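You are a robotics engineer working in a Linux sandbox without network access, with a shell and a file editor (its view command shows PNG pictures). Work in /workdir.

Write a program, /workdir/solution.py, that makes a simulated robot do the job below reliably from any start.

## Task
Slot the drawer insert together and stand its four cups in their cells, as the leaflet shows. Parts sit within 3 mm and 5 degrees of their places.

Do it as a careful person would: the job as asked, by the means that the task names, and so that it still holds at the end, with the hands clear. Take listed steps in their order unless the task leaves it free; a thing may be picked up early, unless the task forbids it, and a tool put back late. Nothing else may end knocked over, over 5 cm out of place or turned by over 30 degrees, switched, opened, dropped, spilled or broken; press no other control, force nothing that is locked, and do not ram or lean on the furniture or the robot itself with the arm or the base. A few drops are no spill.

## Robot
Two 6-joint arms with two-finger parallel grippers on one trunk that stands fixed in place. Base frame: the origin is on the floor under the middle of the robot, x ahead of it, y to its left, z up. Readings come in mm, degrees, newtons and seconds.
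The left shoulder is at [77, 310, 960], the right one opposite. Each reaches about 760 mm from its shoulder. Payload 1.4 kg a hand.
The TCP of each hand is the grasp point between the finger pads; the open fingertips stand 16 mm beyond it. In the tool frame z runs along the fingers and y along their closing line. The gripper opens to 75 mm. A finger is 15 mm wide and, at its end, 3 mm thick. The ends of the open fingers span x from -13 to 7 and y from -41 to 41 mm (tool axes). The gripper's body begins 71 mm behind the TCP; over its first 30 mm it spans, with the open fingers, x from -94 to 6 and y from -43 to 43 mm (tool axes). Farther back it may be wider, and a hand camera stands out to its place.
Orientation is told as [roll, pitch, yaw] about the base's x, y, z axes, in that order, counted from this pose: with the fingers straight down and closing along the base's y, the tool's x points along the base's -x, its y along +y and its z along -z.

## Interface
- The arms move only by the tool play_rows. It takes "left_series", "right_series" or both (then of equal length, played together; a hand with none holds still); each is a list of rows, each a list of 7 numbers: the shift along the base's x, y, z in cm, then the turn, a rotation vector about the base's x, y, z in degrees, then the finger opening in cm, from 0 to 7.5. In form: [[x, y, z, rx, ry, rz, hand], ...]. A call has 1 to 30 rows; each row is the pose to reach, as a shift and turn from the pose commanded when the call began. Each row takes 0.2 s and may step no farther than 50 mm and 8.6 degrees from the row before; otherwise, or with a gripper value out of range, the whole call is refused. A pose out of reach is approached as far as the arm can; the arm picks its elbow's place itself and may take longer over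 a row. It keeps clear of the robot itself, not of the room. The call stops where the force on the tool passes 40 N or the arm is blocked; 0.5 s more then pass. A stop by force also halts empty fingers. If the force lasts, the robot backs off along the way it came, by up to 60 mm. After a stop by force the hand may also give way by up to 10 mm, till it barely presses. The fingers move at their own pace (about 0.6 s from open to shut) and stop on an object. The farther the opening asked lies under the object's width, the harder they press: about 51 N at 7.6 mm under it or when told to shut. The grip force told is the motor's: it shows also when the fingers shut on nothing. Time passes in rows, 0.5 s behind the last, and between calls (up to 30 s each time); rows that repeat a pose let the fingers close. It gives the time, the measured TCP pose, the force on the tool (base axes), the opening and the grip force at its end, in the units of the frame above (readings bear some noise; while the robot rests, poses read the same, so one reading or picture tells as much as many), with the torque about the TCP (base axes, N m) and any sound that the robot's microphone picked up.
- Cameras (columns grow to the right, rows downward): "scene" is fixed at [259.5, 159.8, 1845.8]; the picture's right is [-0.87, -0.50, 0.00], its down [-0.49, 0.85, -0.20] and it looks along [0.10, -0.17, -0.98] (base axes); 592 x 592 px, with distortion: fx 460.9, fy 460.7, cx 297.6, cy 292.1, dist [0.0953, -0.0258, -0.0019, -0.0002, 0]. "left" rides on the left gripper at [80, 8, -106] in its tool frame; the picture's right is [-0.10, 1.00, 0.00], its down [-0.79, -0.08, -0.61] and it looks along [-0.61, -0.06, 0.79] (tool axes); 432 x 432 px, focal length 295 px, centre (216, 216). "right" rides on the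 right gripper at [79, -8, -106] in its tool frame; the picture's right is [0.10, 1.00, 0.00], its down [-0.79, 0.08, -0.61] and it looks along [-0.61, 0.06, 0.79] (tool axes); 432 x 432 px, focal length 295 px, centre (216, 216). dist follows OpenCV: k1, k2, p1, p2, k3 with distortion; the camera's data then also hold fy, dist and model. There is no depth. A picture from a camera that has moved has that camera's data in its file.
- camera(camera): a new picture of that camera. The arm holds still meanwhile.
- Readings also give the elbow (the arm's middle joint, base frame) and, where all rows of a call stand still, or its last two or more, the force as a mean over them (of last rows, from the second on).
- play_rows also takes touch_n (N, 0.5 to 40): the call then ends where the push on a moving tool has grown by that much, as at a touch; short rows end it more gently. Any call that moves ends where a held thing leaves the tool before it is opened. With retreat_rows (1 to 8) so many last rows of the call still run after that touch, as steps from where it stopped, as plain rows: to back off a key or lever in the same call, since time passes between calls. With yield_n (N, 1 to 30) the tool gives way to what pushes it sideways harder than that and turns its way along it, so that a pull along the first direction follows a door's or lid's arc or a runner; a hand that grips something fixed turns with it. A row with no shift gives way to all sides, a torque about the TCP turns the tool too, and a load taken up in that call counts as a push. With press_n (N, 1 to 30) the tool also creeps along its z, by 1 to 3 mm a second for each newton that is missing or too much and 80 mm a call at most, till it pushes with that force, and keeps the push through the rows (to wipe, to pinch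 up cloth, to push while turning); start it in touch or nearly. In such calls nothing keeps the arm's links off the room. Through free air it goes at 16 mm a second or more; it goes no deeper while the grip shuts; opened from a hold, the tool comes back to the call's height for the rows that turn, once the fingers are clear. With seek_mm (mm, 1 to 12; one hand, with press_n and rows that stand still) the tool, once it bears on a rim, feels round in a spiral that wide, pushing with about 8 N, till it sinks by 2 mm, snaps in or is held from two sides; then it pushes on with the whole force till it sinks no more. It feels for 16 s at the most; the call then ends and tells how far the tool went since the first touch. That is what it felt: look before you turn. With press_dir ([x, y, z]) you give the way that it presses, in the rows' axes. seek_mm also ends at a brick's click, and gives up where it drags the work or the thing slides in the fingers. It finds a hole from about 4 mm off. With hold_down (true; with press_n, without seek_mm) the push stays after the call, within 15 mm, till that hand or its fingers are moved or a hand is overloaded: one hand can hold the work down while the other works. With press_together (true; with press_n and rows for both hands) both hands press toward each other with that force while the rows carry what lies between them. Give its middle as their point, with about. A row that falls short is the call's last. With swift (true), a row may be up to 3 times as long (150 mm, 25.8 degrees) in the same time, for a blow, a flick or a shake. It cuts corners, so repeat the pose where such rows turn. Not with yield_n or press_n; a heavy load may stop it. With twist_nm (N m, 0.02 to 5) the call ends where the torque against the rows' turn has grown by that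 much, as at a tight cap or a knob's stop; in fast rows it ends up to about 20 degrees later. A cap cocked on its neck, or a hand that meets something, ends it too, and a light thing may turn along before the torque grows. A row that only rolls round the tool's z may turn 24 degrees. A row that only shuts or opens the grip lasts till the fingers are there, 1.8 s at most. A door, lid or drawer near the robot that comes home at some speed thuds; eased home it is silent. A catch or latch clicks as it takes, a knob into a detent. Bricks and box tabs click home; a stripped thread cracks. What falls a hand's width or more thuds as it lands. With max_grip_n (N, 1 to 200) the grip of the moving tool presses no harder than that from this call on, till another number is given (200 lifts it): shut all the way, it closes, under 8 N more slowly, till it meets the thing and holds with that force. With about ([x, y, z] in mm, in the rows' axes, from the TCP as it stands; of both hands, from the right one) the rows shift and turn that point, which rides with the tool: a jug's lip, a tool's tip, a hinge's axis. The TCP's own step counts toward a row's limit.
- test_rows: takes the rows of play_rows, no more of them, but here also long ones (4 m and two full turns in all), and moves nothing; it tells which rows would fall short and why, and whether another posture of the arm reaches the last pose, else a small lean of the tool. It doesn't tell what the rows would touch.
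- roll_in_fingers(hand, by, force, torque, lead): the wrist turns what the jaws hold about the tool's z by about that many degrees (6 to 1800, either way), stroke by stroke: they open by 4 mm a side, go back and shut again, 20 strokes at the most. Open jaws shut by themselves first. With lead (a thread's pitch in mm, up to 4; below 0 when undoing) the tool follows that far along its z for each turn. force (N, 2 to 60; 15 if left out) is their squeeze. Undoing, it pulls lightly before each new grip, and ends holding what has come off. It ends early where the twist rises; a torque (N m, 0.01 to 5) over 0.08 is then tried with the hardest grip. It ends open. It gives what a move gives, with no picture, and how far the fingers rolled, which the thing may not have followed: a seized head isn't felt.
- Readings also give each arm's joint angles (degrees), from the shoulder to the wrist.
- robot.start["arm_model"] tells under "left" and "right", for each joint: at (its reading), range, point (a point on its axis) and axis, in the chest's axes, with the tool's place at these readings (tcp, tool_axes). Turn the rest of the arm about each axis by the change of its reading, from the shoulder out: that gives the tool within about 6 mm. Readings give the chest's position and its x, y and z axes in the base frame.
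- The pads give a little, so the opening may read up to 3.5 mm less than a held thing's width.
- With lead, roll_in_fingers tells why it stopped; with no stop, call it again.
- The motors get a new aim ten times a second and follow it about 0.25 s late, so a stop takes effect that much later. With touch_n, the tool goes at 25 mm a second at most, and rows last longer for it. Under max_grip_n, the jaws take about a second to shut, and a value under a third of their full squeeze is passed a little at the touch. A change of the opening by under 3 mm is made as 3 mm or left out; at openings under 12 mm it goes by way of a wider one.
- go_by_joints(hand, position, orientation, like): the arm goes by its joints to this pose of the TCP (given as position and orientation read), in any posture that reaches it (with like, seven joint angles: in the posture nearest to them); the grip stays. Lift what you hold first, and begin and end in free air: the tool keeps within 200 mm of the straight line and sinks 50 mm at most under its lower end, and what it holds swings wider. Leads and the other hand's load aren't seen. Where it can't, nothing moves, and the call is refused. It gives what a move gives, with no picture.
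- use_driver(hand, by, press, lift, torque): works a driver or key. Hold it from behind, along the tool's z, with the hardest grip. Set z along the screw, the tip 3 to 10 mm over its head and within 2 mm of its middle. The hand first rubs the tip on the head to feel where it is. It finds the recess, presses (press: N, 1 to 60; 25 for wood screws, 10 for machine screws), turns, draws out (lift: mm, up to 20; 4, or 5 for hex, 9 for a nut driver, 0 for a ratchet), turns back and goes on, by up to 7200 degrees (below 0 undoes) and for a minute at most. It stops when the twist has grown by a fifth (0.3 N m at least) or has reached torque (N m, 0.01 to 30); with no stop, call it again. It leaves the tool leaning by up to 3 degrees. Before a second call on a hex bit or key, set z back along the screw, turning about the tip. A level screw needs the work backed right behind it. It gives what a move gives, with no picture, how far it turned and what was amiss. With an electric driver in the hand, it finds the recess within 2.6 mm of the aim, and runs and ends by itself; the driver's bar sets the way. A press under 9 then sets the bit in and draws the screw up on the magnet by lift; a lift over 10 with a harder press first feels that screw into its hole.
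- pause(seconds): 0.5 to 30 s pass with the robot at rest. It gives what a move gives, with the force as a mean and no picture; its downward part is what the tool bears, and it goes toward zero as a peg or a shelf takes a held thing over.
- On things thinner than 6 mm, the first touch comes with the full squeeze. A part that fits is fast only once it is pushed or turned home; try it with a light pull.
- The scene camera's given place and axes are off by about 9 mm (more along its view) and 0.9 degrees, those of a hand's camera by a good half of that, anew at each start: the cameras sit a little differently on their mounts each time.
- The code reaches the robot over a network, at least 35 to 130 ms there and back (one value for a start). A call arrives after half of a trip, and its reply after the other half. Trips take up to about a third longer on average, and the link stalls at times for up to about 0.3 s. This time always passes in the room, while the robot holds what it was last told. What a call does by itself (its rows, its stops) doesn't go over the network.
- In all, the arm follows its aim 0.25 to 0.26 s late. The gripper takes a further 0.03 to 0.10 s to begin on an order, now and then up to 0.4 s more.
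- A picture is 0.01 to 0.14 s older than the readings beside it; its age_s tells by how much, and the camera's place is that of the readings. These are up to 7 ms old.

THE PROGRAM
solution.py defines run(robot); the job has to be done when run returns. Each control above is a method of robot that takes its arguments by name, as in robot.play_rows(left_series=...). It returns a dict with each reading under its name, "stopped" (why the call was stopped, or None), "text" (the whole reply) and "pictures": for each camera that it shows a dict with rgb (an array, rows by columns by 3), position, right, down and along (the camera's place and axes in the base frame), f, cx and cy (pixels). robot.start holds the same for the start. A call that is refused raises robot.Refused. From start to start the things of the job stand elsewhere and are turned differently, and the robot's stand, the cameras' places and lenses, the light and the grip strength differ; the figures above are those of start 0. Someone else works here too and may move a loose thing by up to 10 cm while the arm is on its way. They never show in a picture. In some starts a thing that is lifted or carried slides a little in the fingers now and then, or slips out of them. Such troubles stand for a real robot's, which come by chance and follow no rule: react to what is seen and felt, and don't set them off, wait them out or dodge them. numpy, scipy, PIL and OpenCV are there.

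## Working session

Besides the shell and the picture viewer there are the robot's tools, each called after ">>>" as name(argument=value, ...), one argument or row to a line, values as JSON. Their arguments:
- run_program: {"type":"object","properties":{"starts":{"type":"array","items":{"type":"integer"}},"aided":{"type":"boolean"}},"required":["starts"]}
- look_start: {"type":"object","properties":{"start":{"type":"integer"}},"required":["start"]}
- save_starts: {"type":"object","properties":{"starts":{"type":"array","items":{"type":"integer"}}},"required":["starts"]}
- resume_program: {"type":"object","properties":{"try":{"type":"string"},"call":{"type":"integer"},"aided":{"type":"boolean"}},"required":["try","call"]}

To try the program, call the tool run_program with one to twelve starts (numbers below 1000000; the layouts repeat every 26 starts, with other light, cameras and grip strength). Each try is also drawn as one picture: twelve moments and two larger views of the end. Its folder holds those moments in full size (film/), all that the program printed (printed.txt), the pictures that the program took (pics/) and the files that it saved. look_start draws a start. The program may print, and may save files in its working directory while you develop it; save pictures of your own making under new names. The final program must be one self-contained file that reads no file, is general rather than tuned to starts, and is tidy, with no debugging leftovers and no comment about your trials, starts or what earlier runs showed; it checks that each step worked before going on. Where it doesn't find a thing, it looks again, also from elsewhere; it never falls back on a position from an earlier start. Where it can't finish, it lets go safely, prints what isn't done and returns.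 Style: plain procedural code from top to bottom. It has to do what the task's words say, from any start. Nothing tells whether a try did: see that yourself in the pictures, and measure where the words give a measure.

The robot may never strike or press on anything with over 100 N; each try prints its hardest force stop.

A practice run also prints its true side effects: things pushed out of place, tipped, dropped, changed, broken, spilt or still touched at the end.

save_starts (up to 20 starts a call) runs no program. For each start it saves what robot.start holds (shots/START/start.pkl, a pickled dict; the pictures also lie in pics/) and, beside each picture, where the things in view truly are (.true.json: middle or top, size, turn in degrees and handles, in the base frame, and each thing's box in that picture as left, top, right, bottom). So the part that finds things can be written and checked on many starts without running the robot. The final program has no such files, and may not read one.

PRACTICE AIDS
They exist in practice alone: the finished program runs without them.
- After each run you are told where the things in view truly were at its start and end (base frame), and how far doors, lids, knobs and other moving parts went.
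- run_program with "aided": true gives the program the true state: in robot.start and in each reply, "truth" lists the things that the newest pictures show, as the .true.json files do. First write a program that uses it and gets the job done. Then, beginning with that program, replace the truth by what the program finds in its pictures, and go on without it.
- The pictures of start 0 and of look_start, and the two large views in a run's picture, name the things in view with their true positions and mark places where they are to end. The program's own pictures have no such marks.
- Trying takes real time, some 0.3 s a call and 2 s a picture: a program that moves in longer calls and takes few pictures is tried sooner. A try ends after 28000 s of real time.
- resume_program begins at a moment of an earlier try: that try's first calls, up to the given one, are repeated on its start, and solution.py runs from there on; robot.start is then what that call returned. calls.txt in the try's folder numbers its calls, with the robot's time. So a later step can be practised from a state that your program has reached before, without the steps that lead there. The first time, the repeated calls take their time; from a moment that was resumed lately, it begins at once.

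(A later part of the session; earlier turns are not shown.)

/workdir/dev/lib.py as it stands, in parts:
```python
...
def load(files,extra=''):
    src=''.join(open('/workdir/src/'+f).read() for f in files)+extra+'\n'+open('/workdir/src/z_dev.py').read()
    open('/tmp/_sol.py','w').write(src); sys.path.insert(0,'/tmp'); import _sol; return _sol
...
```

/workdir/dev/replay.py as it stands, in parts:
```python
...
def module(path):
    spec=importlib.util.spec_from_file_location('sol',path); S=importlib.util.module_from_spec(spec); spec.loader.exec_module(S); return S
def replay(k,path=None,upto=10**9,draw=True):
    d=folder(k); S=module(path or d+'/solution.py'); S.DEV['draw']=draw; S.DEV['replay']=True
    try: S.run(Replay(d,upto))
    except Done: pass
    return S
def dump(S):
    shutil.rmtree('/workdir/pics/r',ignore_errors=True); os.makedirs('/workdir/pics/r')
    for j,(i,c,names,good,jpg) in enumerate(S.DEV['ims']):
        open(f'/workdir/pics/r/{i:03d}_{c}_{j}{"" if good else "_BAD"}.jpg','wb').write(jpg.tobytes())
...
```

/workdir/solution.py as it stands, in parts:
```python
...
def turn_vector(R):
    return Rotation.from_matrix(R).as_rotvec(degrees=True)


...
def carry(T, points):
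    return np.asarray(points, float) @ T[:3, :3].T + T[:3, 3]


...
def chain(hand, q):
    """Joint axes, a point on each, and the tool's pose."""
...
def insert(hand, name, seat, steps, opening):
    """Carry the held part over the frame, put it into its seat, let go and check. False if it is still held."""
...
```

```bash
cd /workdir && python3 - <<'E'
import sys,pickle; sys.path.insert(0,'/workdir/dev')
import replay,numpy as np
from scipy.optimize import differential_evolution
np.set_printoptions(precision=0,suppress=True,linewidth=200)
S=replay.module('/workdir/solution.py')
D=pickle.load(open('/tmp/meet.pkl','rb')); rel=[];lab=[];seen=set()
for o in D:
    A,B=(S.chain(h,q)[2] for h,q in zip(S.HANDS,o[4:6])); T=np.linalg.inv(A)@B
    c=np.array([-44,0,-88.]); d=S.carry(T,c)-c
    if np.linalg.norm(d)>260: continue
    key=(o[2],*np.round(d/6),*np.round(S.turn_vector(T[:3,:3])/5))
    if key in seen: continue
    seen.add(key); rel.append(T); lab.append(o[2])
    if o[2]: print(o[0][-8:],o[1],o[3],'in left',d,'in right',S.carry(np.linalg.inv(T),c)-c,round(np.linalg.norm(d)),o[6],o[7])
pickle.dump((np.array(rel),np.array(lab)),open('/tmp/rel.pkl','wb')); print(len(lab),sum(lab))
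c=np.array([-44,0,-88.]); F=[(np.linalg.norm(S.carry(T,c)-c),S.carry(T,c)-c,S.carry(np.linalg.inv(T),c)-c) for T,l in zip(rel,lab) if not l]
F.sort(key=lambda f:f[0])
for f in F[:160:10]: print('free',round(f[0]),f[1],f[2])
E
```

```text
0_start0 123 right in left [ -66.94 -152.16  -42.42] in right [-100.21   35.69  134.6 ] 172 5.2 75.0
0_start0 126 left in left [ -81.29 -153.72  -57.18] in right [-92.22  39.18 153.19] 183 5.2 75.0
0_start0 128 left in left [ -80.59 -149.84  -42.14] in right [-94.65  43.12 141.09] 175 5.2 75.0
0_start0 132 left in left [ -77.9  -148.94  -38.68] in right [-98.8   44.2  134.29] 172 5.2 75.0
0_start0 195 left in left [ -79.07 -145.42  -26.36] in right [-99.88  46.91 126.16] 168 5.2 75.0
0_start0 215 left in left [ -79.21 -141.93  -28.73] in right [-99.27  46.68 123.34] 165 5.2 75.0
start107 174 left in left [ -66.4  -165.31  -60.57] in right [-95.98  32.72 158.5 ] 188 5.4 74.9
start107 175 left in left [ -63.5  -163.67  -55.86] in right [-94.5   31.22 155.03] 184 5.4 74.9
start107 195 left in left [ -66.7  -162.61  -57.03] in right [-92.8   32.86 156.37] 185 5.4 74.9
start121 154 right in left [ -51.48 -169.26  -55.2 ] in right [-108.82   72.49  131.34] 185 5.2 74.8
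start121 159 left in left [ -53.32 -157.76  -55.35] in right [-99.16  59.32 132.07] 175 5.2 74.8
start121 189 left in left [ -88.54 -149.66  -38.55] in right [-99.31  44.16 141.1 ] 178 5.2 74.8
start121 190 left in left [ -94.09 -145.07  -46.94] in right [-92.26  44.34 147.05] 179 5.2 74.8
start121 195 left in left [-105.84 -138.44  -60.66] in right [-81.14  46.77 158.98] 185 5.2 74.8
start121 219 left in left [ -63.01 -157.22  -75.71] in right [-93.34  61.3  148.15] 186 5.2 74.8
start121 220 left in left [ -62.65 -157.34  -75.46] in right [-93.58  61.13 147.92] 185 5.2 74.8
start121 235 left in left [ -60.79 -157.52  -74.88] in right [-94.27  59.72 147.18] 185 5.2 74.8
start121 249 left in left [ -64.46 -153.09  -29.28] in right [-106.32   41.66  124.14] 169 5.2 74.8
start121 250 left in left [ -64.89 -152.16  -30.3 ] in right [-105.03   41.16  124.72] 168 5.2 74.8
start121 265 left in left [ -65.75 -151.15  -30.13] in right [-103.88   41.73  124.68] 168 5.2 74.8
start121 279 left in left [ -85.49 -146.77  -28.44] in right [-102.02   45.63  131.03] 172 5.2 74.8
start121 309 left in left [ -79.88 -154.14  -37.31] in right [-107.42   50.88  131.92] 178 5.2 74.8
start121 331 left in left [ -80.19 -154.2   -39.03] in right [-107.07   50.37  133.15] 178 5.2 74.8
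start121 339 left in left [ -80.71 -157.3   -45.55] in right [-107.1    50.09  139.12] 183 5.2 74.8
start121 344 left in left [ -80.94 -157.24  -46.09] in right [-106.69   50.17  139.64] 183 5.2 74.8
start121 345 left in left [ -81.09 -157.15  -46.27] in right [-106.51   50.25  139.8 ] 183 5.2 74.8
start121 370 left in left [ -77.73 -153.43  -42.41] in right [-103.52   46.93  135.88] 177 5.2 74.8
start121 400 left in left [-102.41 -148.35  -51.41] in right [-98.11  49.77 151.78] 187 5.2 74.8
start121 401 left in left [-100.68 -148.01  -48.74] in right [-97.98  49.26 149.64] 186 5.2 74.8
start121 416 left in left [-101.22 -146.97  -47.79] in right [-97.09  50.   149.01] 185 5.2 74.8
start121 430 left in left [ -88.14 -150.02  -61.65] in right [-96.48  48.57 149.69] 185 5.2 74.8
start121 440 left in left [ -86.82 -150.32  -61.25] in right [-96.63  47.63 149.27] 184 5.2 74.8
start125 212 left in left [ -50.04 -162.47  -63.4 ] in right [-104.35   45.22  141.37] 181 5.3 74.8
start125 244 left in left [ -85.6  -151.15  -66.05] in right [-94.61  39.2  155.07] 186 5.3 74.8
start125 245 left in left [ -87.59 -150.97  -68.87] in right [-94.03  39.78 157.43] 188 5.3 74.8
start125 269 left in left [ -84.35 -152.1   -69.04] in right [-94.01  37.41 157.41] 187 5.3 74.8
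start125 280 left in left [ -94.1  -149.29  -83.27] in right [-86.66  28.23 172.54] 195 5.3 74.8
3463 37
free 130 [-110.43    4.16   68.73] [-113.53    8.95   62.97]
free 138 [-118.5     2.3    69.82] [-118.23    8.56   69.79]
free 145 [-116.87    2.11   85.73] [-127.16    9.26   68.97]
free 159 [-158.89    5.57   -9.4 ] [-70.97   7.52 142.37]
free 163 [-153.    -44.37  -35.86] [-66.83  59.11 136.76]
free 168 [-102.18 -130.13  -30.37] [-101.78   27.    131.18]
free 172 [-92.91  10.45 144.09] [-164.1    50.47    5.24]
free 173 [ -40.14 -152.62   71.11] [-162.08   54.28   27.31]
free 175 [ -31.69 -151.26   81.2 ] [-166.12   52.06   13.05]
free 176 [ -97.36 -143.67  -27.41] [-97.43  48.8  137.84]
free 177 [-95.23  11.81 148.55] [-165.62   54.34  -29.9 ]
free 179 [ -20.26 -148.97   96.93] [-171.06   52.26    2.04]
free 180 [-110.82 -126.39  -64.73] [-84.53  19.54 157.85]
free 181 [-117.92 -137.27   -0.61] [-100.33   57.02  139.4 ]
free 182 [-116.19   11.11  139.38] [-170.61   56.17   28.05]
free 183 [-105.82  -50.8   140.74] [-129.9   114.11   60.75]
```

```bash
cd /workdir && ls src dev && wc -l src/*.py && cat src/e_motion.py
```

```text
dev:
V26.pkl
a1.py
a2.py
a3.py
base.py
build.py
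creep.py
e1.py
e2.py
ed.py
ev.py
ev2.py
fr.py
ih.py
kin.py
lg.py
lib.py
lint.py
m1.py
m2.py
m3.py
meet.py
mt.py
ops.py
pk.py
replay.py
shadow.py
sm.py
t1.py
t2.py
t3.py
t4.py
t5.py
t6.py
tr.py
v1.py
views.py
vis0.py
x1.py
x2.py
x3.py
x4.py
x_lean.py
zl.py
zoom.py

src:
a_geom.py
b_shapes.py
c_state.py
d_vision.py
e_motion.py
f_find.py
g_hand.py
h_job.py
z_dev.py
  131 src/a_geom.py
  145 src/b_shapes.py
  188 src/c_state.py
  292 src/d_vision.py
  236 src/e_motion.py
  168 src/f_find.py
  223 src/g_hand.py
  293 src/h_job.py
   39 src/z_dev.py
 1715 total
# ---------------------------------------------------------------- moving

# How far each joint's command has to lead before the joint follows, going up and going down.
FRICTION = np.array([[0.4, 1.15, 0.75, 0.65, 0.65, 0.7], [0.4, 1.65, 0.9, 0.75, 0.7, 0.65]])


def play(commands, **options):
    """Play lists of commanded poses, one list a hand. False if the robot stopped short."""
    length = max(len(poses) for poses in commands.values())
    tracks = {hand: [arms[hand]["command"]] for hand in commands}
    for k in range(length):
        steps = {hand: (tracks[hand][-1], poses[min(k, len(poses) - 1)]) for hand, poses in commands.items()}
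        n = int(max(max(norm(difference(*s)[:3]) / 48, norm(difference(*s)[3:]) / 8.3) for s in steps.values())) + 1
        for hand, (a, b) in steps.items():
            tracks[hand] += [between(a, b, (i + 1) / n) for i in range(n)]
    for first in range(1, len(next(iter(tracks.values()))), 30):
        series = {}
        for hand, track in tracks.items():
            origin = arms[hand]["command"]
            series[hand + "_series"] = [[*map(float, (T[:3, 3] - origin[:3, 3]) / 10),
                                         *map(float, turn_vector(T[:3, :3] @ origin[:3, :3].T)),
                                         float(arms[hand]["opening"]) / 10] for T in track[first:first + 30]]
            arms[hand]["command"] = track[first:first + 30][-1]
        reply = now["robot"].play_rows(**series, **options)
        take_readings(reply)
        if "left the tool" in (reply["stopped"] or ""):
            take_readings(now["robot"].pause(seconds=1.5))
        cut_short = reply["stopped"] or "out of reach" in reply["text"]
        for hand in tracks if cut_short else ():
            note("STOPPED", reply["stopped"], [l for l in reply["text"].split("\n") if "reach" in l])  #DEV
            arm = arms[hand]
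            lead = np.clip(solve_joints(hand, arm["command"])[0] - arm["q"], -arm["band"][1], arm["band"][0])
            arm.update(command=chain(hand, arm["q"] + lead * (not reply["stopped"]))[2], adrift=True)
        check_holds()
        if cut_short:
            return False
    return True


def check_holds():
    for hand in HANDS:
        name = arms[hand]["holds"]
        if name and arms[hand]["gap"] < size_of(name)[1]:
            arms[hand].update(holds=None, lost=name)
            put(name, None, where(name), np.zeros(6))
            things[name]["known"] = False
            raise Mishap(f"the {name} slipped out of the {hand} hand")


def follow(paths, free=True):
    """Move along lists of joint angles, leading each joint by its friction.

    In free air, what is left over at the end corrects the friction, or after a stop the command itself.
    """
    commands, ends = {}, {}
    for hand, path in paths.items():
        arm = arms[hand]
        up, down = arm["band"]
        lead = np.clip(solve_joints(hand, arm["command"])[0] - arm["q"], -down, up)
        path = np.vstack([path, path[-1], path[-1]])
        turning_point, direction, commands[hand] = arm["q"], np.zeros(6), []
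        for k, q in enumerate(path):
            step = path[min(k + 1, len(path) - 1)] - turning_point
            moves = (step * direction > 0) | (np.abs(step) > 0.07)
            direction = np.where(moves, np.sign(step), direction)
            turning_point = turning_point + moves * step
            lead = np.where(direction > 0, up, np.where(direction < 0, -down, lead))
            aim = np.where(direction != 0, q, arm["q"]) + lead
            commands[hand].append(chain(hand, aim)[2])
        ends[hand] = (arm["q"], aim, direction)
    done = play(commands)
    for hand, (before, aim, direction) in ends.items() if done and free else ():
        arm = arms[hand]
        if arm["adrift"]:
            lead = np.where(direction > 0, arm["band"][0], -arm["band"][1])
            arm.update(command=chain(hand, np.where(direction != 0, arm["q"] + lead, aim))[2], adrift=False)
            continue
        for j in np.flatnonzero(direction):
            band, way = arm["band"], int(direction[j] < 0)
            share = 0.3 if abs(arm["q"][j] - before[j]) > 10 else 0.6
            band[way, j] += share * (direction[j] * (aim[j] - arm["q"][j]) - band[way, j])
        arm["band"] = np.clip(arm["band"], 0.3 * FRICTION, 1.7 * FRICTION + 0.2)
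    return done


def eased(n):
    return (1 - np.cos(np.pi * np.arange(1, n + 1) / n)) / 2


def slide(hand, *goals, pace=10, free=True):
    """Move the tool on straight lines through true poses, by about pace mm a row."""
    path, start = [], where(hand)
    for goal in goals:
        d = difference(start, goal)
        sweep = np.abs(joints_for(hand, goal)[0] - joints_for(hand, start)[0]).max()
        n = int(max(norm(d[:3]) + 3 * norm(d[3:]), 5 * sweep) / pace) + 1
        path += [joints_for(hand, between(start, goal, share))[0] for share in eased(n)]
        start = goal
    return follow({hand: np.clip(path, JOINT_LOW - [0, 0, 4, 2, 2, 3], JOINT_HIGH + 2)}, free)


def settle(hand, goal, within=1.2, tries=4):
    """Close the last millimetres to a true pose."""
    for _ in range(tries):
        d = difference(where(hand), goal)
        if norm(d[:3]) < within and norm(d[3:]) < 0.35 * within:
            break
        slide(hand, goal, pace=6)


def set_opening(hand, opening, force=None):
    if opening != arms[hand]["opening"]:
        arms[hand]["opening"] = opening
        play({hand: [arms[hand]["command"]] * (8 if force else 5)}, **({"max_grip_n": force} if force else {}))


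# ---------------------------------------------------------------- keeping clear

TALLEST = 72   # nothing that the hands pass over stands higher
HAND_BALLS = np.array([[0, 0, 0, 25], [-12, 0, -38, 48], [-44, 0, -88, 66], [-44, 0, -160, 52], [30, 0, -112, 30], [80, 0, -106, 34]])


def reachable(hand, T, stretch=502):
    q, reach = joints_for(hand, T)
    return reach < stretch and (q > JOINT_LOW).all() and (q < JOINT_HIGH).all()


def drawn_in(hand, T):
    """The pose, brought nearer to the shoulder if it is too far out."""
    inward = (shoulder_axis(hand) - T[:3, 3]) * [1, 1, 0]
    return pose(inward / norm(inward) * max(0, 1.1 * (joints_for(hand, T)[1] - 500))) @ T


def load_points(hand):
    """Points along the lower and upper side of what the hand holds, in the tool's axes."""
    name = arms[hand]["holds"]
    if not name:
        return np.zeros((0, 3))
    half, _, height = size_of(name)
    return carry(inv(where(hand)) @ where(name), [[x, 0, z] for x in np.linspace(-half, half, 7) for z in (0, height)])


def arm_balls(hand, T):
    """Balls that cover the arm and its load with the tool at T, each as middle and radius."""
    joints = chain(hand, solve_joints(hand, T)[0])[1]
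    links = [[*(a + share * (b - a)), 48] for a, b in zip(joints[1:3], joints[2:4]) for share in (0.25, 0.5, 0.75, 1)]
    load = carry(T, load_points(hand))
    return np.vstack([np.c_[carry(T, HAND_BALLS[:, :3]), HAND_BALLS[:, 3]], links, np.c_[load, np.full(len(load), 25)]])


def fine_balls(hand, T, gap):
    """Small balls along the fingers and the gripper's lower side, and one round the camera."""
    share = np.linspace(0, 1, 6)[:, None]
    finger = np.vstack([(1 - share) * [x, gap / 2 + 1, 15, 2] + share * [far, gap / 2 + 9, -62, 9] for x, far in ((4, 6), (-6, -52))])
    body = [[x, y, -80, 18] for x in (-88, -44, 0) for y in (-40, 0, 40)]
    balls = np.vstack([finger, finger * [1, -1, 1, 1], body, [86, 8 * SIDE[hand], -117, 20]])
    return np.c_[carry(T, balls[:, :3]), balls[:, 3]]


def clearance(balls, others):
    return (norm(balls[:, None, :3] - others[:, :3], axis=2) - balls[:, 3:] - others[:, 3]).min()


def room(balls, ignore):
    """The least distance between some balls and the known things."""
    gaps = []
    for name, T in solids(now["x"]).items():
        if name not in ignore:
            boxes, points = things[name]["shape"]["boxes"], carry(inv(T), balls[:, :3])
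            outside = np.maximum(np.maximum(boxes[:, 0::2].min(0) - points, points - boxes[:, 1::2].max(0)), 0)
            gaps.append((norm(outside, axis=1) - balls[:, 3]).min())
    return min(gaps)


def rest_pose(hand):
    return tool_pose((280, 450 * SIDE[hand], TABLE_Z + 250), 0, 5)


def best_way(hand, start, T):
    """A path of joint angles to a true pose, over the things and past the other arm, and its margin."""
    end, others, load = joints_for(hand, T)[0], arm_balls(OTHER[hand], where(OTHER[hand])), load_points(hand)
    rows = int(max(norm(chain(hand, start)[2][:3, 3] - T[:3, 3]) / 28, np.abs(end - start).max() / 5)) + 3
    ways = []
    for up, back in ((0, 0), (40, 0), (100, 0), (40, 90), (150, 90)):
        path, margins = [], []
        for share in [0, *eased(rows + (up + back) // 15)]:
            arch = np.sin(np.pi * share) ** 0.6 if 0 < share < 1 else 0
            bent = pose([-back * arch, 0, up * arch]) @ chain(hand, start + share * (end - start))[2]
            path.append(np.clip(solve_joints(hand, bent)[0], JOINT_LOW - 4, JOINT_HIGH + 4))
            tool = true_tool(hand, path[-1], now["x"])
            balls = fine_balls(hand, tool, arms[hand]["gap"])
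            lowest = np.r_[balls[:, 2] - balls[:, 3], carry(tool, load)[:, 2]].min()
            margins.append([lowest - TABLE_Z - TALLEST - 15, clearance(arm_balls(hand, tool), others) - 42])
        excused = np.minimum(np.minimum(margins[0], [margins[-1][0], margins[-1][1] if arms[OTHER[hand]]["holds"] else 0]) - 2, 0)
        ways.append(((margins - excused).min(), path[1:]))
        if ways[-1][0] >= 0:
            break
    return max(ways, key=lambda way: way[0])


def travel(hand, T):
    """Go through free air to a true pose; if the other arm is in the way, go round or park it."""
    other = OTHER[hand]
    margin, path = best_way(hand, arms[hand]["q"], T)
    if margin < 0:
        mover = hand if arms[other]["holds"] else other
        note("   parks", mover, margin)  #DEV
        follow({mover: best_way(mover, arms[mover]["q"], rest_pose(mover))[1]})
        margin, path = best_way(hand, arms[hand]["q"], T)
    if margin < -15 or not follow({hand: path}):
        raise Mishap(f"the {hand} arm's way is blocked")


def view_pose(hand, target, yaw, slant, distance):
    """The tool's pose from which its camera sees the target, at that slant from the vertical, clear of the fingers."""
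    sight = tool_pose((0, 0, 0), yaw, slant)[:3, 2]
    return tool_pose(target - distance * sight, yaw, slant - 24) @ pose([-80, -8 * SIDE[hand], 106])


def go_to_view(hand, points, yaw, slant, distance, busy=()):
    """Go to the pose nearest to the wished view that sees the points past the other arm's busy poses."""
    points = np.atleast_2d(points)
    others = np.vstack([arm_balls(OTHER[hand], T) for T in busy or [rest_pose(OTHER[hand])]])
    changes = [(a, b, c) for a in range(-75, 76, 15) for b in range(-30, 31, 10) for c in range(0, 241, 40)]
    for a, b, c in sorted(changes, key=lambda v: norm(np.divide(v, [30, 15, 70]))):
        T = view_pose(hand, points.mean(0), yaw + a, slant + b, distance + c)
        if not 20 < slant + b < 72 or T[2, 3] < TABLE_Z + 125 or T[0, 3] < 200 or not reachable(hand, T, 495):
            continue
        lens = carry(T, [80, 0, -106])
        sights = np.array([[*(lens + share * (p - lens)), 0] for p in points for share in np.arange(0.2, 0.7, 0.1)])
        if clearance(arm_balls(hand, T), others) > 58 and clearance(sights, others) > 0:
            note("   view", hand, yaw + a, slant + b, distance + c)  #DEV
            return travel(hand, T)
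    raise Mishap("there is no place to look from")
```

```bash
cd /workdir && cat src/g_hand.py
```

```text
# ---------------------------------------------------------------- taking hold and letting go

def carrier(name):
    """The thing that stands on the table and bears this one, or else the thing itself."""
    parent = things[name]["parent"]
    return name if parent is None or parent in HANDS else parent


def close_on(hand, name, grip, hover, opening, widths, force):
    """Come down on a thing under the hand camera's guidance and shut the fingers; grip is the tool's pose on it."""
    def above(height):
        return drawn_in(hand, raised(where(name) @ grip, height))

    set_opening(hand, 75)
    travel(hand, above(hover + 50))
    expected = where(name)
    look(hand, *dict.fromkeys([carrier(name), name]))
    slide(hand, above(hover))
    if name not in look(hand, *dict.fromkeys([carrier(name), name])):
        things[carrier(name)]["known"] = False
        raise Mishap(f"the {name} is not where it was")
    if norm(difference(expected, where(name))[:3]) > 25:
        raise Mishap(f"the {name} has moved")
    set_opening(hand, opening)
    settle(hand, above(hover))
    slide(hand, where(name) @ grip, pace=7)
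    settle(hand, where(name) @ grip, within=1.5)
    miss = difference(where(name) @ grip, where(hand))
    if norm(miss[:3]) < 6:
        set_opening(hand, 0, force)
    note("   grip", name, miss, "gap", arms[hand]["gap"], now["reply"][hand + "_gripper_force"])  #DEV
    if not min(widths) - 4 < arms[hand]["gap"] < max(widths) + 2:
        let_go(hand, opening)
        raise Mishap(f"the {hand} hand missed the {name}")


def take(hand, name, grip, hover, opening, force):
    """Grip a part by its two faces; the pads square it up between them."""
    close_on(hand, name, grip, hover, opening, [2 * size_of(name)[1]], force)
    parent = things[name]["parent"]
    if parent not in HANDS:
        things[name]["places"] = [(parent, inv(where(parent)) @ where(name))]
    held = inv(where(hand)) @ where(name)
    across = np.array([0, np.sign(held[1, 1]), 0])
    along = held[:3, 0] * [1, 0, 1] / norm(held[::2, 0])
    put(name, hand, pose(held[:3, 3] * [1, 0, 1], np.array([along, across, np.cross(along, across)]).T), [1.5, 0.4, 1.5, 0.5, 0.8, 0.5])
    arms[hand]["holds"] = name


def rise(hand, height):
    slide(hand, raised(where(hand), 30), drawn_in(hand, raised(where(hand), height)), pace=12, free=False)


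def let_go(hand, opening):
    arms[hand]["holds"] = None
    set_opening(hand, opening)
    rise(hand, 85)
    set_opening(hand, 75)


def tool_for(hand, T):
    """The tool's pose that brings what the hand holds to T."""
    return T @ inv(where(arms[hand]["holds"])) @ where(hand)


# ---------------------------------------------------------------- moving the frame

def shift_frame(x):
    """Slide the frame over the table by its near wall, between the rack and the bar's holder."""
    for _ in range(3):
        find_frame("left")
        goal = pose([x, clear_lane(x), TABLE_Z])
        hand = "left" if goal[1, 3] > 0 else "right"
        close_on(hand, "frame", tool_pose((WALL / 2 - FRAME_X, 30.25 * now["facing"], 44), -90 * SIDE[hand], 15), 46, 36, [WALL], 200)
        grip = inv(where("frame")) @ where(hand)
        slide(hand, goal @ grip, pace=6, free=False)
        settle(hand, goal @ grip, within=2, tries=1)
        reached = where(hand) @ inv(grip)
        set_on_table("frame", *reached[:2, 3], heading(reached), 4, 2)
        let_go(hand, 36)
        go_to_view(hand, carry(where("frame"), [-20, 0, 40]), -40 * SIDE[hand], 42, 380)
        things["frame"]["known"] = "frame" in look(hand, "frame")
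        miss = difference(goal, where("frame"))
        note("   frame", miss)  #DEV
        if known("frame") and norm(miss[:2]) < 12 and abs(miss[5]) < 3:
            return
    raise Mishap("the frame does not slide to its place")


def clear_lane(x):
    """The y at which the frame, at that x, has the most room between the things beside it."""
    sides = np.array([[u, v, 8, 0] for u in np.linspace(-FRAME_X, FRAME_X, 31) for v in (-FRAME_Y, FRAME_Y)])
    middle = (where("rack")[1, 3] - 82 + where("holder")[1, 3] + 14) / 2
    return max(middle + np.arange(-12, 13, 2), key=lambda y: room(sides + [x, y, TABLE_Z, 0], ["table", *with_load("frame")]))


# ---------------------------------------------------------------- putting a part into the frame

def in_frame(x, y, z, yaw):
    """A pose that is told from the frame's FRONT, as the leaflet tells it."""
    return pose(r=[0, 0, 90 - 90 * now["facing"]]) @ pose([x, y, z], [0, 0, yaw])


def off_seat(name, seat):
    return difference(where("frame") @ seat, where(name))


def watch(name, hand):
    """Measure the held part against the frame with both cameras. Either may have slid a little."""
    sunk = name in CUPS and where(name)[2, 3] < TABLE_Z + FRAME_H - 6   # then too little of it shows
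    allow_slide(name, *((0.3, 0.6) if sunk else (1, 25 / size_of(name)[0] + 0.6)))
    loosen("frame", [0.5, 0.5, 0, 0, 0, 0.15])
    seen = look(OTHER[hand], "frame", name) + look(hand, "frame", name)
    note("   in hand", now["x"][things[name]["slot"]])  #DEV
    return "frame" in seen and name in seen


def too_high(name, T):
    """How much higher than at T, in the frame, some corner of the part's foot is."""
    half, thick, _ = size_of(name)
    return carry(inv(where("frame") @ T) @ where(name), corners([-half, half, -thick, thick, 0, 0]))[:, 2].max()


def lower_in(hand, name, steps):
    """Line the held part up at the first of some poses in the frame and lower it through the others."""
    for attempt in range(5):
        goal = tool_for(hand, where("frame") @ steps[0])
        slide(hand, goal)
        settle(hand, goal, tries=2)
        sure = watch(name, hand)
        miss = off_seat(name, steps[0])
        note("   hover", miss, sure)  #DEV
        if attempt and sure and norm(miss[:3]) < 2.5 and norm(miss[3:]) < 1.5:
            break
    if not sure or norm(miss[:3]) > 5:
        return False
    for T in steps[1:]:
        slide(hand, tool_for(hand, where("frame") @ T), pace=4, free=False)
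        watch(name, hand)
        note("   step", off_seat(name, T), "high %.1f" % too_high(name, T), "F", np.array(now["reply"][hand + "_ft_force"]))  #DEV
        if too_high(name, T) > 7.5:
            return False
    return True


def centre(hand, name, seat):
    """Hold a cup in the middle of its cell, just over the floor, and with the fingertips clear of the walls."""
    for _ in range(4):
        balls = fine_balls(hand, tool_for(hand, where("frame") @ seat), arms[hand]["gap"])
        goal = raised(seat, max(4, TABLE_Z + FRAME_H + 3 - (balls[:, 2] - balls[:, 3]).min()))
        settle(hand, tool_for(hand, where("frame") @ goal), within=1, tries=3)
        watch(name, hand)
        note("   centre", seat[:3, :3] @ off_seat(name, seat)[:3])  #DEV
        if norm(off_seat(name, seat)[:2]) < 1.1:
            return


def is_seated(name, seat):
    miss = off_seat(name, seat)
    return norm(miss[:2]) < 3.5 and too_high(name, seat) < 3.5 and norm(miss[3:]) < 4


def insert(hand, name, seat, steps, opening):
    """Carry the held part over the frame, put it into its seat, let go and check. False if it is still held."""
    watcher = OTHER[hand]
    half, _, height = size_of(name)
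    things[name]["places"][1:] = [("frame", seat)]
    for attempt in range(3):
        find_frame(watcher)
        high, low = (drawn_in(hand, tool_for(hand, raised(where("frame") @ seat, lift))) for lift in (100 - seat[2, 3], 0))
        travel(hand, high)
        ends = carry(where("frame") @ seat, [[-half, 0, height + 5], [half, 0, height + 5]])
        yaw = 20 if abs(seat[1, 0]) > 0.5 else 75
        go_to_view(watcher, ends, -SIDE[watcher] * (yaw + 20 * (attempt % 2)), 50, 240 + half / 2, [high, low])
        allow_slide(name, 3, 100 / half + 1)
        if "frame" not in look(watcher, "frame", name) + look(hand, "frame", name):
            things["frame"]["known"] = False
        elif lower_in(hand, name, [seat @ step for step in steps]):
            break
        else:
            note("   NOT IN")  #DEV
            rise(hand, max(30, 90 - seat[2, 3] - off_seat(name, seat)[2]))
    else:
        return False
    if name in CUPS:
        centre(hand, name, seat)
        note("   tilt", off_seat(name, seat)[3:], "tool", (inv(where("frame")) @ where(hand))[:2, 1]); truth("held", name); arms[hand]["holds"] = None; set_opening(hand, opening); truth("open", name)  #DEV
    put(name, "frame", seat, [2.5, 2.5, 0.5, 0.3, 0.3, 1] if name in CUPS else [1, 1, 1.5, 0.7, 0.5, 0.5])
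    let_go(hand, opening)
    seen = look(watcher, "frame", name)
    if name in CUPS: truth("risen", name)  #DEV
    if name not in seen:
        go_to_view(hand, ends, -40 * SIDE[hand], 35, 320)
        seen = look(hand, "frame", name)
    note("   SEAT", name, seat[:3, :3] @ off_seat(name, seat)[:3], off_seat(name, seat)[3:], name in seen)  #DEV
    if name not in seen or not is_seated(name, seat):
        raise Mishap(f"the {name} did not stay in its place")
    mark_done(name, seat)
    return True


def mark_done(name, seat):
    put(name, "frame", seat, np.zeros(6))
    now["done"][name] = seat


def find_dropped(hand):
    """Withdraw a hand that has lost its part; look for the part where it came from or where it was to go."""
    name, arms[hand]["lost"] = arms[hand]["lost"], None
    let_go(hand, arms[hand]["opening"])
    truth("dropped", name)  #DEV
    last = where(name)
    parent, T = min(things[name]["places"], key=lambda place: norm((where(place[0]) @ place[1] - last)[:2, 3]))
    half, _, height = size_of(name)
    ends = carry(where(parent) @ T, [[-half, 0, height], [half, 0, height]])
    go_to_view(hand, ends, -35 * SIDE[hand], 35, 240 + half)
    put(name, parent, T, [5, 1, 0.5, 1.5, 0.3, 0.5] if parent else [8, 8, 0.1, 0.03, 0.03, 10])
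    things[name]["known"] = name in look(hand, *dict.fromkeys([carrier(name), name]))
    note("   DROPPED", name, parent, known(name), difference(where(parent) @ T, where(name)))  #DEV
    if parent == "frame" and known(name) and is_seated(name, T):
        mark_done(name, T)
```

```bash
cd /workdir && cat src/h_job.py; cat src/z_dev.py
```

```text
# ---------------------------------------------------------------- dividers and bar

WORK_X = 435   # where both arms reach all of the frame
BOARDS = {"short 1": (SHORT_GROOVES[0], 0, FLOOR, 90), "short 2": (SHORT_GROOVES[1], 0, FLOOR, 90),
          "long 1": (0, LONG_GROOVES[0], FLOOR, 0), "long 2": (0, LONG_GROOVES[1], FLOOR, 0),
          "long 3": (0, LONG_GROOVES[2], FLOOR, 0), "bar": (BAR_X, 0, 34, 90)}


def hand_over(name):
    """Pass a long divider from the left hand to the right one, which turns it end for end."""
    crosswise = pose([400, -15, TABLE_Z + 130], [0, 0, -90])
    travel("left", tool_for("left", crosswise))
    go_to_view("right", carry(where(name), [20, 0, 30]), 25, 55, 300, [where("left")])
    allow_slide(name, 3, 2)
    look("right", name)
    take("right", name, tool_pose((46.5, 0, 38), 180, 28), 42, 28, 200)
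    arms["left"]["holds"] = None
    set_opening("left", 28)
    slide("left", pose([0, 40, 60]) @ where("left"))
    set_opening("left", 75)


def board_steps(name, seat, first):
    """One end goes in first and is set against the frame; then the other end comes down."""
    entry, slope = FRAME_H - seat[2, 3], size_of(name)[0] * np.radians(3)
    steps = [(-1.3, entry + 6 + slope, 3), (-1.3, entry - 7 + slope, 3), (3, entry - 10 + slope, 3), (2, entry - 10, 0)]
    steps += [(0, lift, 0) for lift in (entry / 2 + 3, entry / 2 - 9) if lift < entry - 12] + [(0, -3, 0)]
    return [pose([first * shift, 0, lift], [0, first * tilt, 0]) for shift, lift, tilt in steps]


def fit_board(name):
    if name in now["done"]:
        return
    turned = name.startswith("long") and now["facing"] < 0
    hand = "right" if name == "bar" else "left"
    if not things[name]["known"]:
        raise Mishap(f"cannot find the {name}")
    if not any(arms[side]["holds"] == name for side in HANDS):
        if name == "bar":
            find_holder()
            take(hand, name, tool_pose((-30.25, 0, 31), 0, 20), 62, 22, 200)
        else:
            find_rack()
            take(hand, name, tool_pose((-83 if turned else -35, 0, 38), 0, 28), 42, 22, 200)
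        rise(hand, 110)
    if turned:
        if arms["left"]["holds"]:
            hand_over(name)
        hand = "right"
    seat = in_frame(*BOARDS[name])
    if not name.startswith("long"):
        seat = pose(seat[:3, 3], [0, 0, -90 * SIDE[hand]])
    steps = board_steps(name, seat, -1 if name.startswith("long") and not turned else 1)
    if not insert(hand, name, seat, steps, 22):
        raise Mishap(f"the {name} does not go into its place")


# ---------------------------------------------------------------- cups

CELLS = [("teal", 109.5, 90.75), ("white", 109.5, -30.25), ("white", 46.5, 30.25), ("teal", 46.5, -90.75)]
LEANS = np.arange(10, 61, 5)
CUP_FORCE = 45


def cup_grip(lean):
    """The fingertips reach less far down the cup than it stands out of its cell."""
    sin, cos = np.sin(np.radians(lean)), np.cos(np.radians(lean))
    return tool_pose((-20 * sin, 0, CUP_H - 13.5 + 17 * cos + 5 * sin), 0, lean)


def cup_steps(hand, T):
    """The corner towards the arm dips into the cell at T and is set against its walls; then the cup is righted."""
    side = np.sign(carry(inv(T), shoulder_axis(hand))[1])
    corner = np.array([-CUP_FOOT, side * CUP_FOOT, 0])
    steps = [(3, 57, 7), (3, 45, 7), (-2.5, 45, 7), (-2, 37, 0), (0, 16, 0)]
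    return [pose(corner + [shift, -side * shift, lift], [-side * tilt, -tilt, 0]) @ pose(-corner) for shift, lift, tilt in steps]


def grip_costs(hand, name, T, in_cell=False):
    """How awkward it is to hold the cup at T, for each of its sides and each lean of the hand."""
    costs = np.full((4, len(LEANS)), np.inf)
    outward = T[:2, 3] - shoulder_axis(hand)[:2]
    for side in range(4):
        askew = abs(wrap(heading(T) + 90 * side - np.degrees(np.arctan2(outward[1], outward[0]))))
        cup = T @ pose(r=[0, 0, 90 * side])
        poses = [raised(cup, 8), cup @ cup_steps(hand, cup)[0], raised(cup, 39)] if in_cell else [cup]
        for k, lean in enumerate(LEANS if askew < 95 else ()):
            tools = [place @ cup_grip(lean) for place in poses]
            if all(reachable(hand, tool, 510) for tool in tools):
                stretch, space = joints_for(hand, tools[-1])[1], room(fine_balls(hand, tools[0], 72), [name])
                if space > 2:
                    costs[side, k] = (((lean - 22) / 20) ** 2 + (askew / 70) ** 2 + (max(0, stretch - 470) / 18) ** 2
                                      + (max(0, 14 - space) / 6) ** 2)
    return costs


def best_carry(starts, ends):
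    """The least awkward way between two tables of costs: cost, hand, side at the start, side at the end, lean."""
    options = []
    for hand in starts:
        total = starts[hand][:, None] + ends[hand][None]
        first, last, k = np.unravel_index(total.argmin(), total.shape)
        options.append((total.min(), hand, first, last, LEANS[k]))
    return min(options)


def free_spots(name):
    """Places on the table, right of the frame, where a part can be stood meanwhile; the roomiest first."""
    half, thick, _ = size_of(name)
    y = where("frame")[1, 3]
    line = [[x, 0, 10] for x in np.linspace(thick - half, half - thick, 9)]
    spots = [pose([u, v, TABLE_Z], [0, 0, yaw])
             for u in range(380, 601, 44) for v in y - np.arange(215, 316, 33) for yaw in (0, 30, 60)]
    spaces = [room(np.c_[carry(spot, line), np.full(9, 1.4 * thick)], [name, "table"]) for spot in spots]
    return [spots[k] for k in np.argsort(np.negative(spaces), kind="stable")
            if spaces[k] > 20 and carry(spots[k], line)[:, 0].min() > TABLE_EDGE + 30]


def plan_carry(name, seat):
    """How to carry the cup straight to its seat, or else to a spot from which it can be; then also that spot."""
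    here = {hand: grip_costs(hand, name, where(name)) for hand in HANDS}
    if min(costs.min() for costs in here.values()) > 7.5:
        return None
    there = {hand: grip_costs(hand, name, where("frame") @ seat, True) for hand in HANDS}
    plans = [(*best_carry(here, there), None)]
    for spot in free_spots(name):
        if min(plans, key=lambda plan: plan[0])[0] < 7:
            break
        between_stop = {hand: grip_costs(hand, name, spot) for hand in HANDS}
        first, second = best_carry(here, between_stop), best_carry(between_stop, there)
        plans.append((0.4 * first[0] + second[0] + 2, *first[1:], spot))
    plan = min(plans, key=lambda plan: plan[0])
    note("   plan", len(plans), "%.1f" % plans[0][0], "%.1f" % plan[0], *plan[1:5], None if plan[5] is None else plan[5][:2, 3])  #DEV
    return plan[1:] if plan[0] < np.inf else None


def plan_drag(hand, name):
    """A pinch on the cup's near corners, which may be somewhat askew to its sides, and a shift towards the arm."""
    inward = (shoulder_axis(hand) - where(name)[:3, 3]) * [1, 1, 0]
    options = []
    for twist, overlap, lean, way, length in product(range(-30, 31, 10), (20, 15, 11, 8, 5), (46, 54, 62, 69), (0, -30, 30), (100, 60)):
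        cost = (12 / overlap) ** 2 + (twist / 22) ** 2 + (lean / 67) ** 4 + abs(way) / 60 + 60 / length
        options.append((cost, twist, overlap, lean, pose(turn([0, 0, way]) @ inward * length / norm(inward))))
    for cost, twist, overlap, lean, shift in sorted(options, key=lambda option: option[0]):
        corner = np.sqrt(2) * (CUP_RIM - CUP_ROUND) * np.sin(np.radians(abs(twist) - 45))
        grip = cup_grip(lean)
        grip[:2, 3] = corner + overlap - 18, 2 * np.sign(twist)
        for side in range(4):
            turned = pose(r=[0, 0, 90 * side + twist]) @ grip
            tool = where(name) @ turned
            if tool[:3, 2] @ inward < 0 and reachable(hand, tool, 508):
                balls = [fine_balls(hand, between(tool, shift @ tool, share), 75) for share in (0, 0.3, 0.6, 1)]
                if room(np.vstack([*balls, [*carry(shift @ where(name), [0, 0, 45]), 40]]), [name]) > 2:
                    note("   drag", "%.1f" % cost, twist, overlap, lean, shift[:2, 3])  #DEV
                    return turned, shift
    raise Mishap(f"the {name} is out of reach")


def draw_near(hand, name):
    grip, shift = plan_drag(hand, name)
    close_on(hand, name, grip, 30, 75, [49, 64], 15)
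    start, moved = where(hand), shift @ where(name)
    slide(hand, raised(shift @ start, 2), shift @ start, pace=5, free=False)
    set_on_table(name, *moved[:2, 3], heading(moved), 8, 12)
    let_go(hand, 75)


def set_down(hand, name, spot):
    travel(hand, drawn_in(hand, tool_for(hand, raised(spot, 100))))
    slide(hand, tool_for(hand, raised(spot, 16)))
    settle(hand, tool_for(hand, raised(spot, 16)), within=2, tries=1)
    slide(hand, tool_for(hand, raised(spot, -3)), pace=3, free=False)
    set_on_table(name, *where(name)[:2, 3], heading(where(name)), 3, 3)
    let_go(hand, 2 * size_of(name)[1] + 20)


def set_aside(hand):
    """Stand what the hand holds on a free spot, or else where it came from."""
    name = arms[hand]["holds"]
    sides = [spot @ pose(r=[0, 0, yaw]) for spot in free_spots(name) for yaw in range(0, 360, 90 if name in CUPS else 180)]
    for T in sides:
        if reachable(hand, tool_for(hand, T)) and room(fine_balls(hand, tool_for(hand, T), 72), [name]) > 5:
            return set_down(hand, name, T)
    parent, T = things[name]["places"][0]
    set_down(hand, name, where(parent) @ T)


def empty_hands():
    for hand in HANDS:
        if arms[hand]["holds"]:
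            set_aside(hand)


def look_at_cup(name):
    """Measure a cup and its neighbours from close by."""
    middle = carry(where(name), [0, 0, CUP_H / 2])
    outward = middle - shoulder_axis("right")
    go_to_view("right", middle, np.degrees(np.arctan2(outward[1], outward[0])), 35, 250)
    view = snap("right")
    loose = [cup for cup in CUPS if cup not in now["done"] and norm(where(cup)[:2, 3] - middle[:2]) < 150]
    for cup in loose:
        loosen(cup, [4, 4, 0, 0, 0, 6])
    if name not in observe(view, loose):
        things[name]["known"] = False
        spot_cups(view)
        raise Mishap(f"the {name} is not where it was")


def stand_cup(number):
    """Stand the nearest of the loose cups in the farthest free cell of its colour, so that that many are in."""
    for _ in range(5):
        if sum(cup in now["done"] for cup in CUPS) >= number:
            return
        empty_hands()
        find_cups()
        name = min((cup for cup in CUPS if cup not in now["done"]), key=lambda cup: norm(where(cup)[:3, 3] - shoulder_axis("right")))
        seats = [in_frame(x, y, FLOOR, 0) for colour, x, y in CELLS if name.startswith(colour)]
        seat = max((seat for seat in seats if all(norm(seat[:3, 3] - taken[:3, 3]) > 1 for taken in now["done"].values())),
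                   key=lambda seat: seat[0, 3] + seat[1, 3])
        note("=====", name, where(name)[:2, 3], seat[:2, 3])  #DEV
        look_at_cup(name)
        plan = plan_carry(name, seat)
        if plan is None:
            draw_near("right", name)
            continue
        hand, first, last, lean, spot = plan
        set_on_table(name, *where(name)[:2, 3], heading(where(name)) + 90 * first, 3, 3)
        take(hand, name, cup_grip(lean), 45, 72, CUP_FORCE)
        rise(hand, 105)
        look(hand, name)
        quarter = pose(r=[0, 0, 90 * last])
        if spot is not None:
            set_down(hand, name, spot @ quarter)
        elif insert(hand, name, seat @ quarter, cup_steps(hand, where("frame") @ seat @ quarter), 64):
            return
    raise Mishap(f"the {name} cannot be brought to its cell")


# ---------------------------------------------------------------- the job

def survey():
    for hand in HANDS:
        fit = match(snap(hand), [hand + " fingers"])
        if fit and fit["share"] > 0.55:
            accept(fit)
    spot_frame(snap("scene"))


def persist(step, *arguments):
    """Do a step, beginning it again after each mishap. False if it fails for good."""
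    for _ in range(5):
        note("=====", step.__name__, *arguments)  #DEV
        try:
            for hand in HANDS:
                if arms[hand]["lost"]:
                    find_dropped(hand)
            step(*arguments)
            return True
        except Mishap as mishap:
            note("MISHAP", mishap)  #DEV
            reason = mishap
    print(f"Gave up: {reason}.")
    return False


def find_parts():
    find_frame("left")
    find_front()
    find_rack()
    find_holder()
    find_cups()


def run(robot):
    begin(robot)
    survey()
    if persist(find_parts):
        home = where("frame")[0, 3] - 15
        if persist(shift_frame, WORK_X) and all(persist(fit_board, name) for name in BOARDS):
            all(persist(stand_cup, number + 1) for number in range(len(CUPS)))
        persist(empty_hands)
        truth("before push", None)  #DEV
        persist(shift_frame, home)
    for cup in CUPS:  #DEV
        if cup in now["done"]: put(cup, "frame", now["done"][cup], [2.5, 2.5, 0.5, 0.3, 0.3, 1])  #DEV
    for hand in HANDS:  #DEV
        go_to_view(hand, carry(where("frame") @ in_frame(78, 0, 60, 0), [0, 0, 0]), -40 * SIDE[hand], 35, 300); look(hand, "frame", *[c for c in CUPS if c in now["done"]])  #DEV
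    for cup in CUPS:  #DEV
        if cup in now["done"]: note("END", cup, now["done"][cup][:2, 3], now["done"][cup][:3, :3] @ off_seat(cup, now["done"][cup])[:3])  #DEV
    persist(park)
    truth("end", None)  #DEV
    missing = [name for name in (*BOARDS, *CUPS) if name not in now["done"]]
    print(f"Not in place: {', '.join(missing)}." if missing else "All dividers, the bar and the cups are in their places.")
import pickle, time, os, traceback
np.set_printoptions(precision=2, suppress=True, linewidth=200)
DEV = {"log": [], "calls": [], "n": 0, "draw": False, "ims": [], "views": []}
def note(*a):
    DEV["log"].append("[%d %.0fs] " % (len(DEV["calls"]), now["reply"]["time_s"]) + " ".join(("%.2f" % x) if isinstance(x, float) else str(x) for x in a))
def truth(tag, name):
    rep = now["robot"].camera(camera="scene")
    note("   TRUTH", tag, name)
def overlay(view, fit, k=2):
    im = cv2.resize(view["picture"]["rgb"], None, fx=k, fy=k, interpolation=cv2.INTER_CUBIC)[..., ::-1].copy()
    m = cv2.resize(view["mask"].astype(np.uint8), None, fx=k, fy=k, interpolation=0)
    cv2.drawContours(im, cv2.findContours(m, cv2.RETR_LIST, cv2.CHAIN_APPROX_SIMPLE)[0], -1, (255, 80, 0), 1)
    if fit:
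        f = lambda q: tuple(np.rint(((q + .5) * k - .5) * 16).astype(int).tolist())
        for p, t, s in zip(fit["edges"]["pixels"], fit["edges"]["tangent"], fit["support"]):
            cv2.line(im, f(p - t * .7), f(p + t * .7), (0, 255, 0) if s > .4 else (255, 0, 255), 1, cv2.LINE_AA, 4)
    return im
def trace_fit(view, found, fit):
    note("  fit", view["camera"][:-7], "u%.1f" % norm(fit["u"]), " ".join("%s:%.0f/%d" % (n.replace(" ", ""), s.sum(), len(s)) for n, s in found.items()))
    if DEV["draw"]:
        DEV["ims"].append((len(DEV["calls"]), view["camera"][:-7], list(found), all(len(s) < 10 or s.mean() > .47 for s in found.values()), cv2.imencode(".jpg", overlay(view, fit))[1]))
class Recorder:
    def __init__(s, robot):
        s.r = robot; s.start = robot.start; s.Refused = robot.Refused; DEV["start"] = s.slim(robot.start)
    def slim(s, rep):
        return {**{k: v for k, v in rep.items() if k != "pictures"}, "pictures": {c: {k: v for k, v in p.items() if k != "rgb"} for c, p in rep.get("pictures", {}).items()}}
    def __getattr__(s, name):
        def call(**kw):
            rep = getattr(s.r, name)(**kw); DEV["calls"].append((name, kw, s.slim(rep))); return rep
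        return call
_run = run
def run(robot):
    t = time.process_time()
    try: _run(Recorder(robot))
    except Exception: DEV["log"].append(traceback.format_exc()); print(traceback.format_exc()[-600:])
    DEV["log"].append("cpu %.0f" % (time.process_time() - t))
    if not DEV.get("replay"):
        open("log.txt", "w").write("\n".join(DEV["log"]) + "\n")
        pickle.dump((DEV["start"], DEV["calls"]), open("calls.pkl", "wb"))
```

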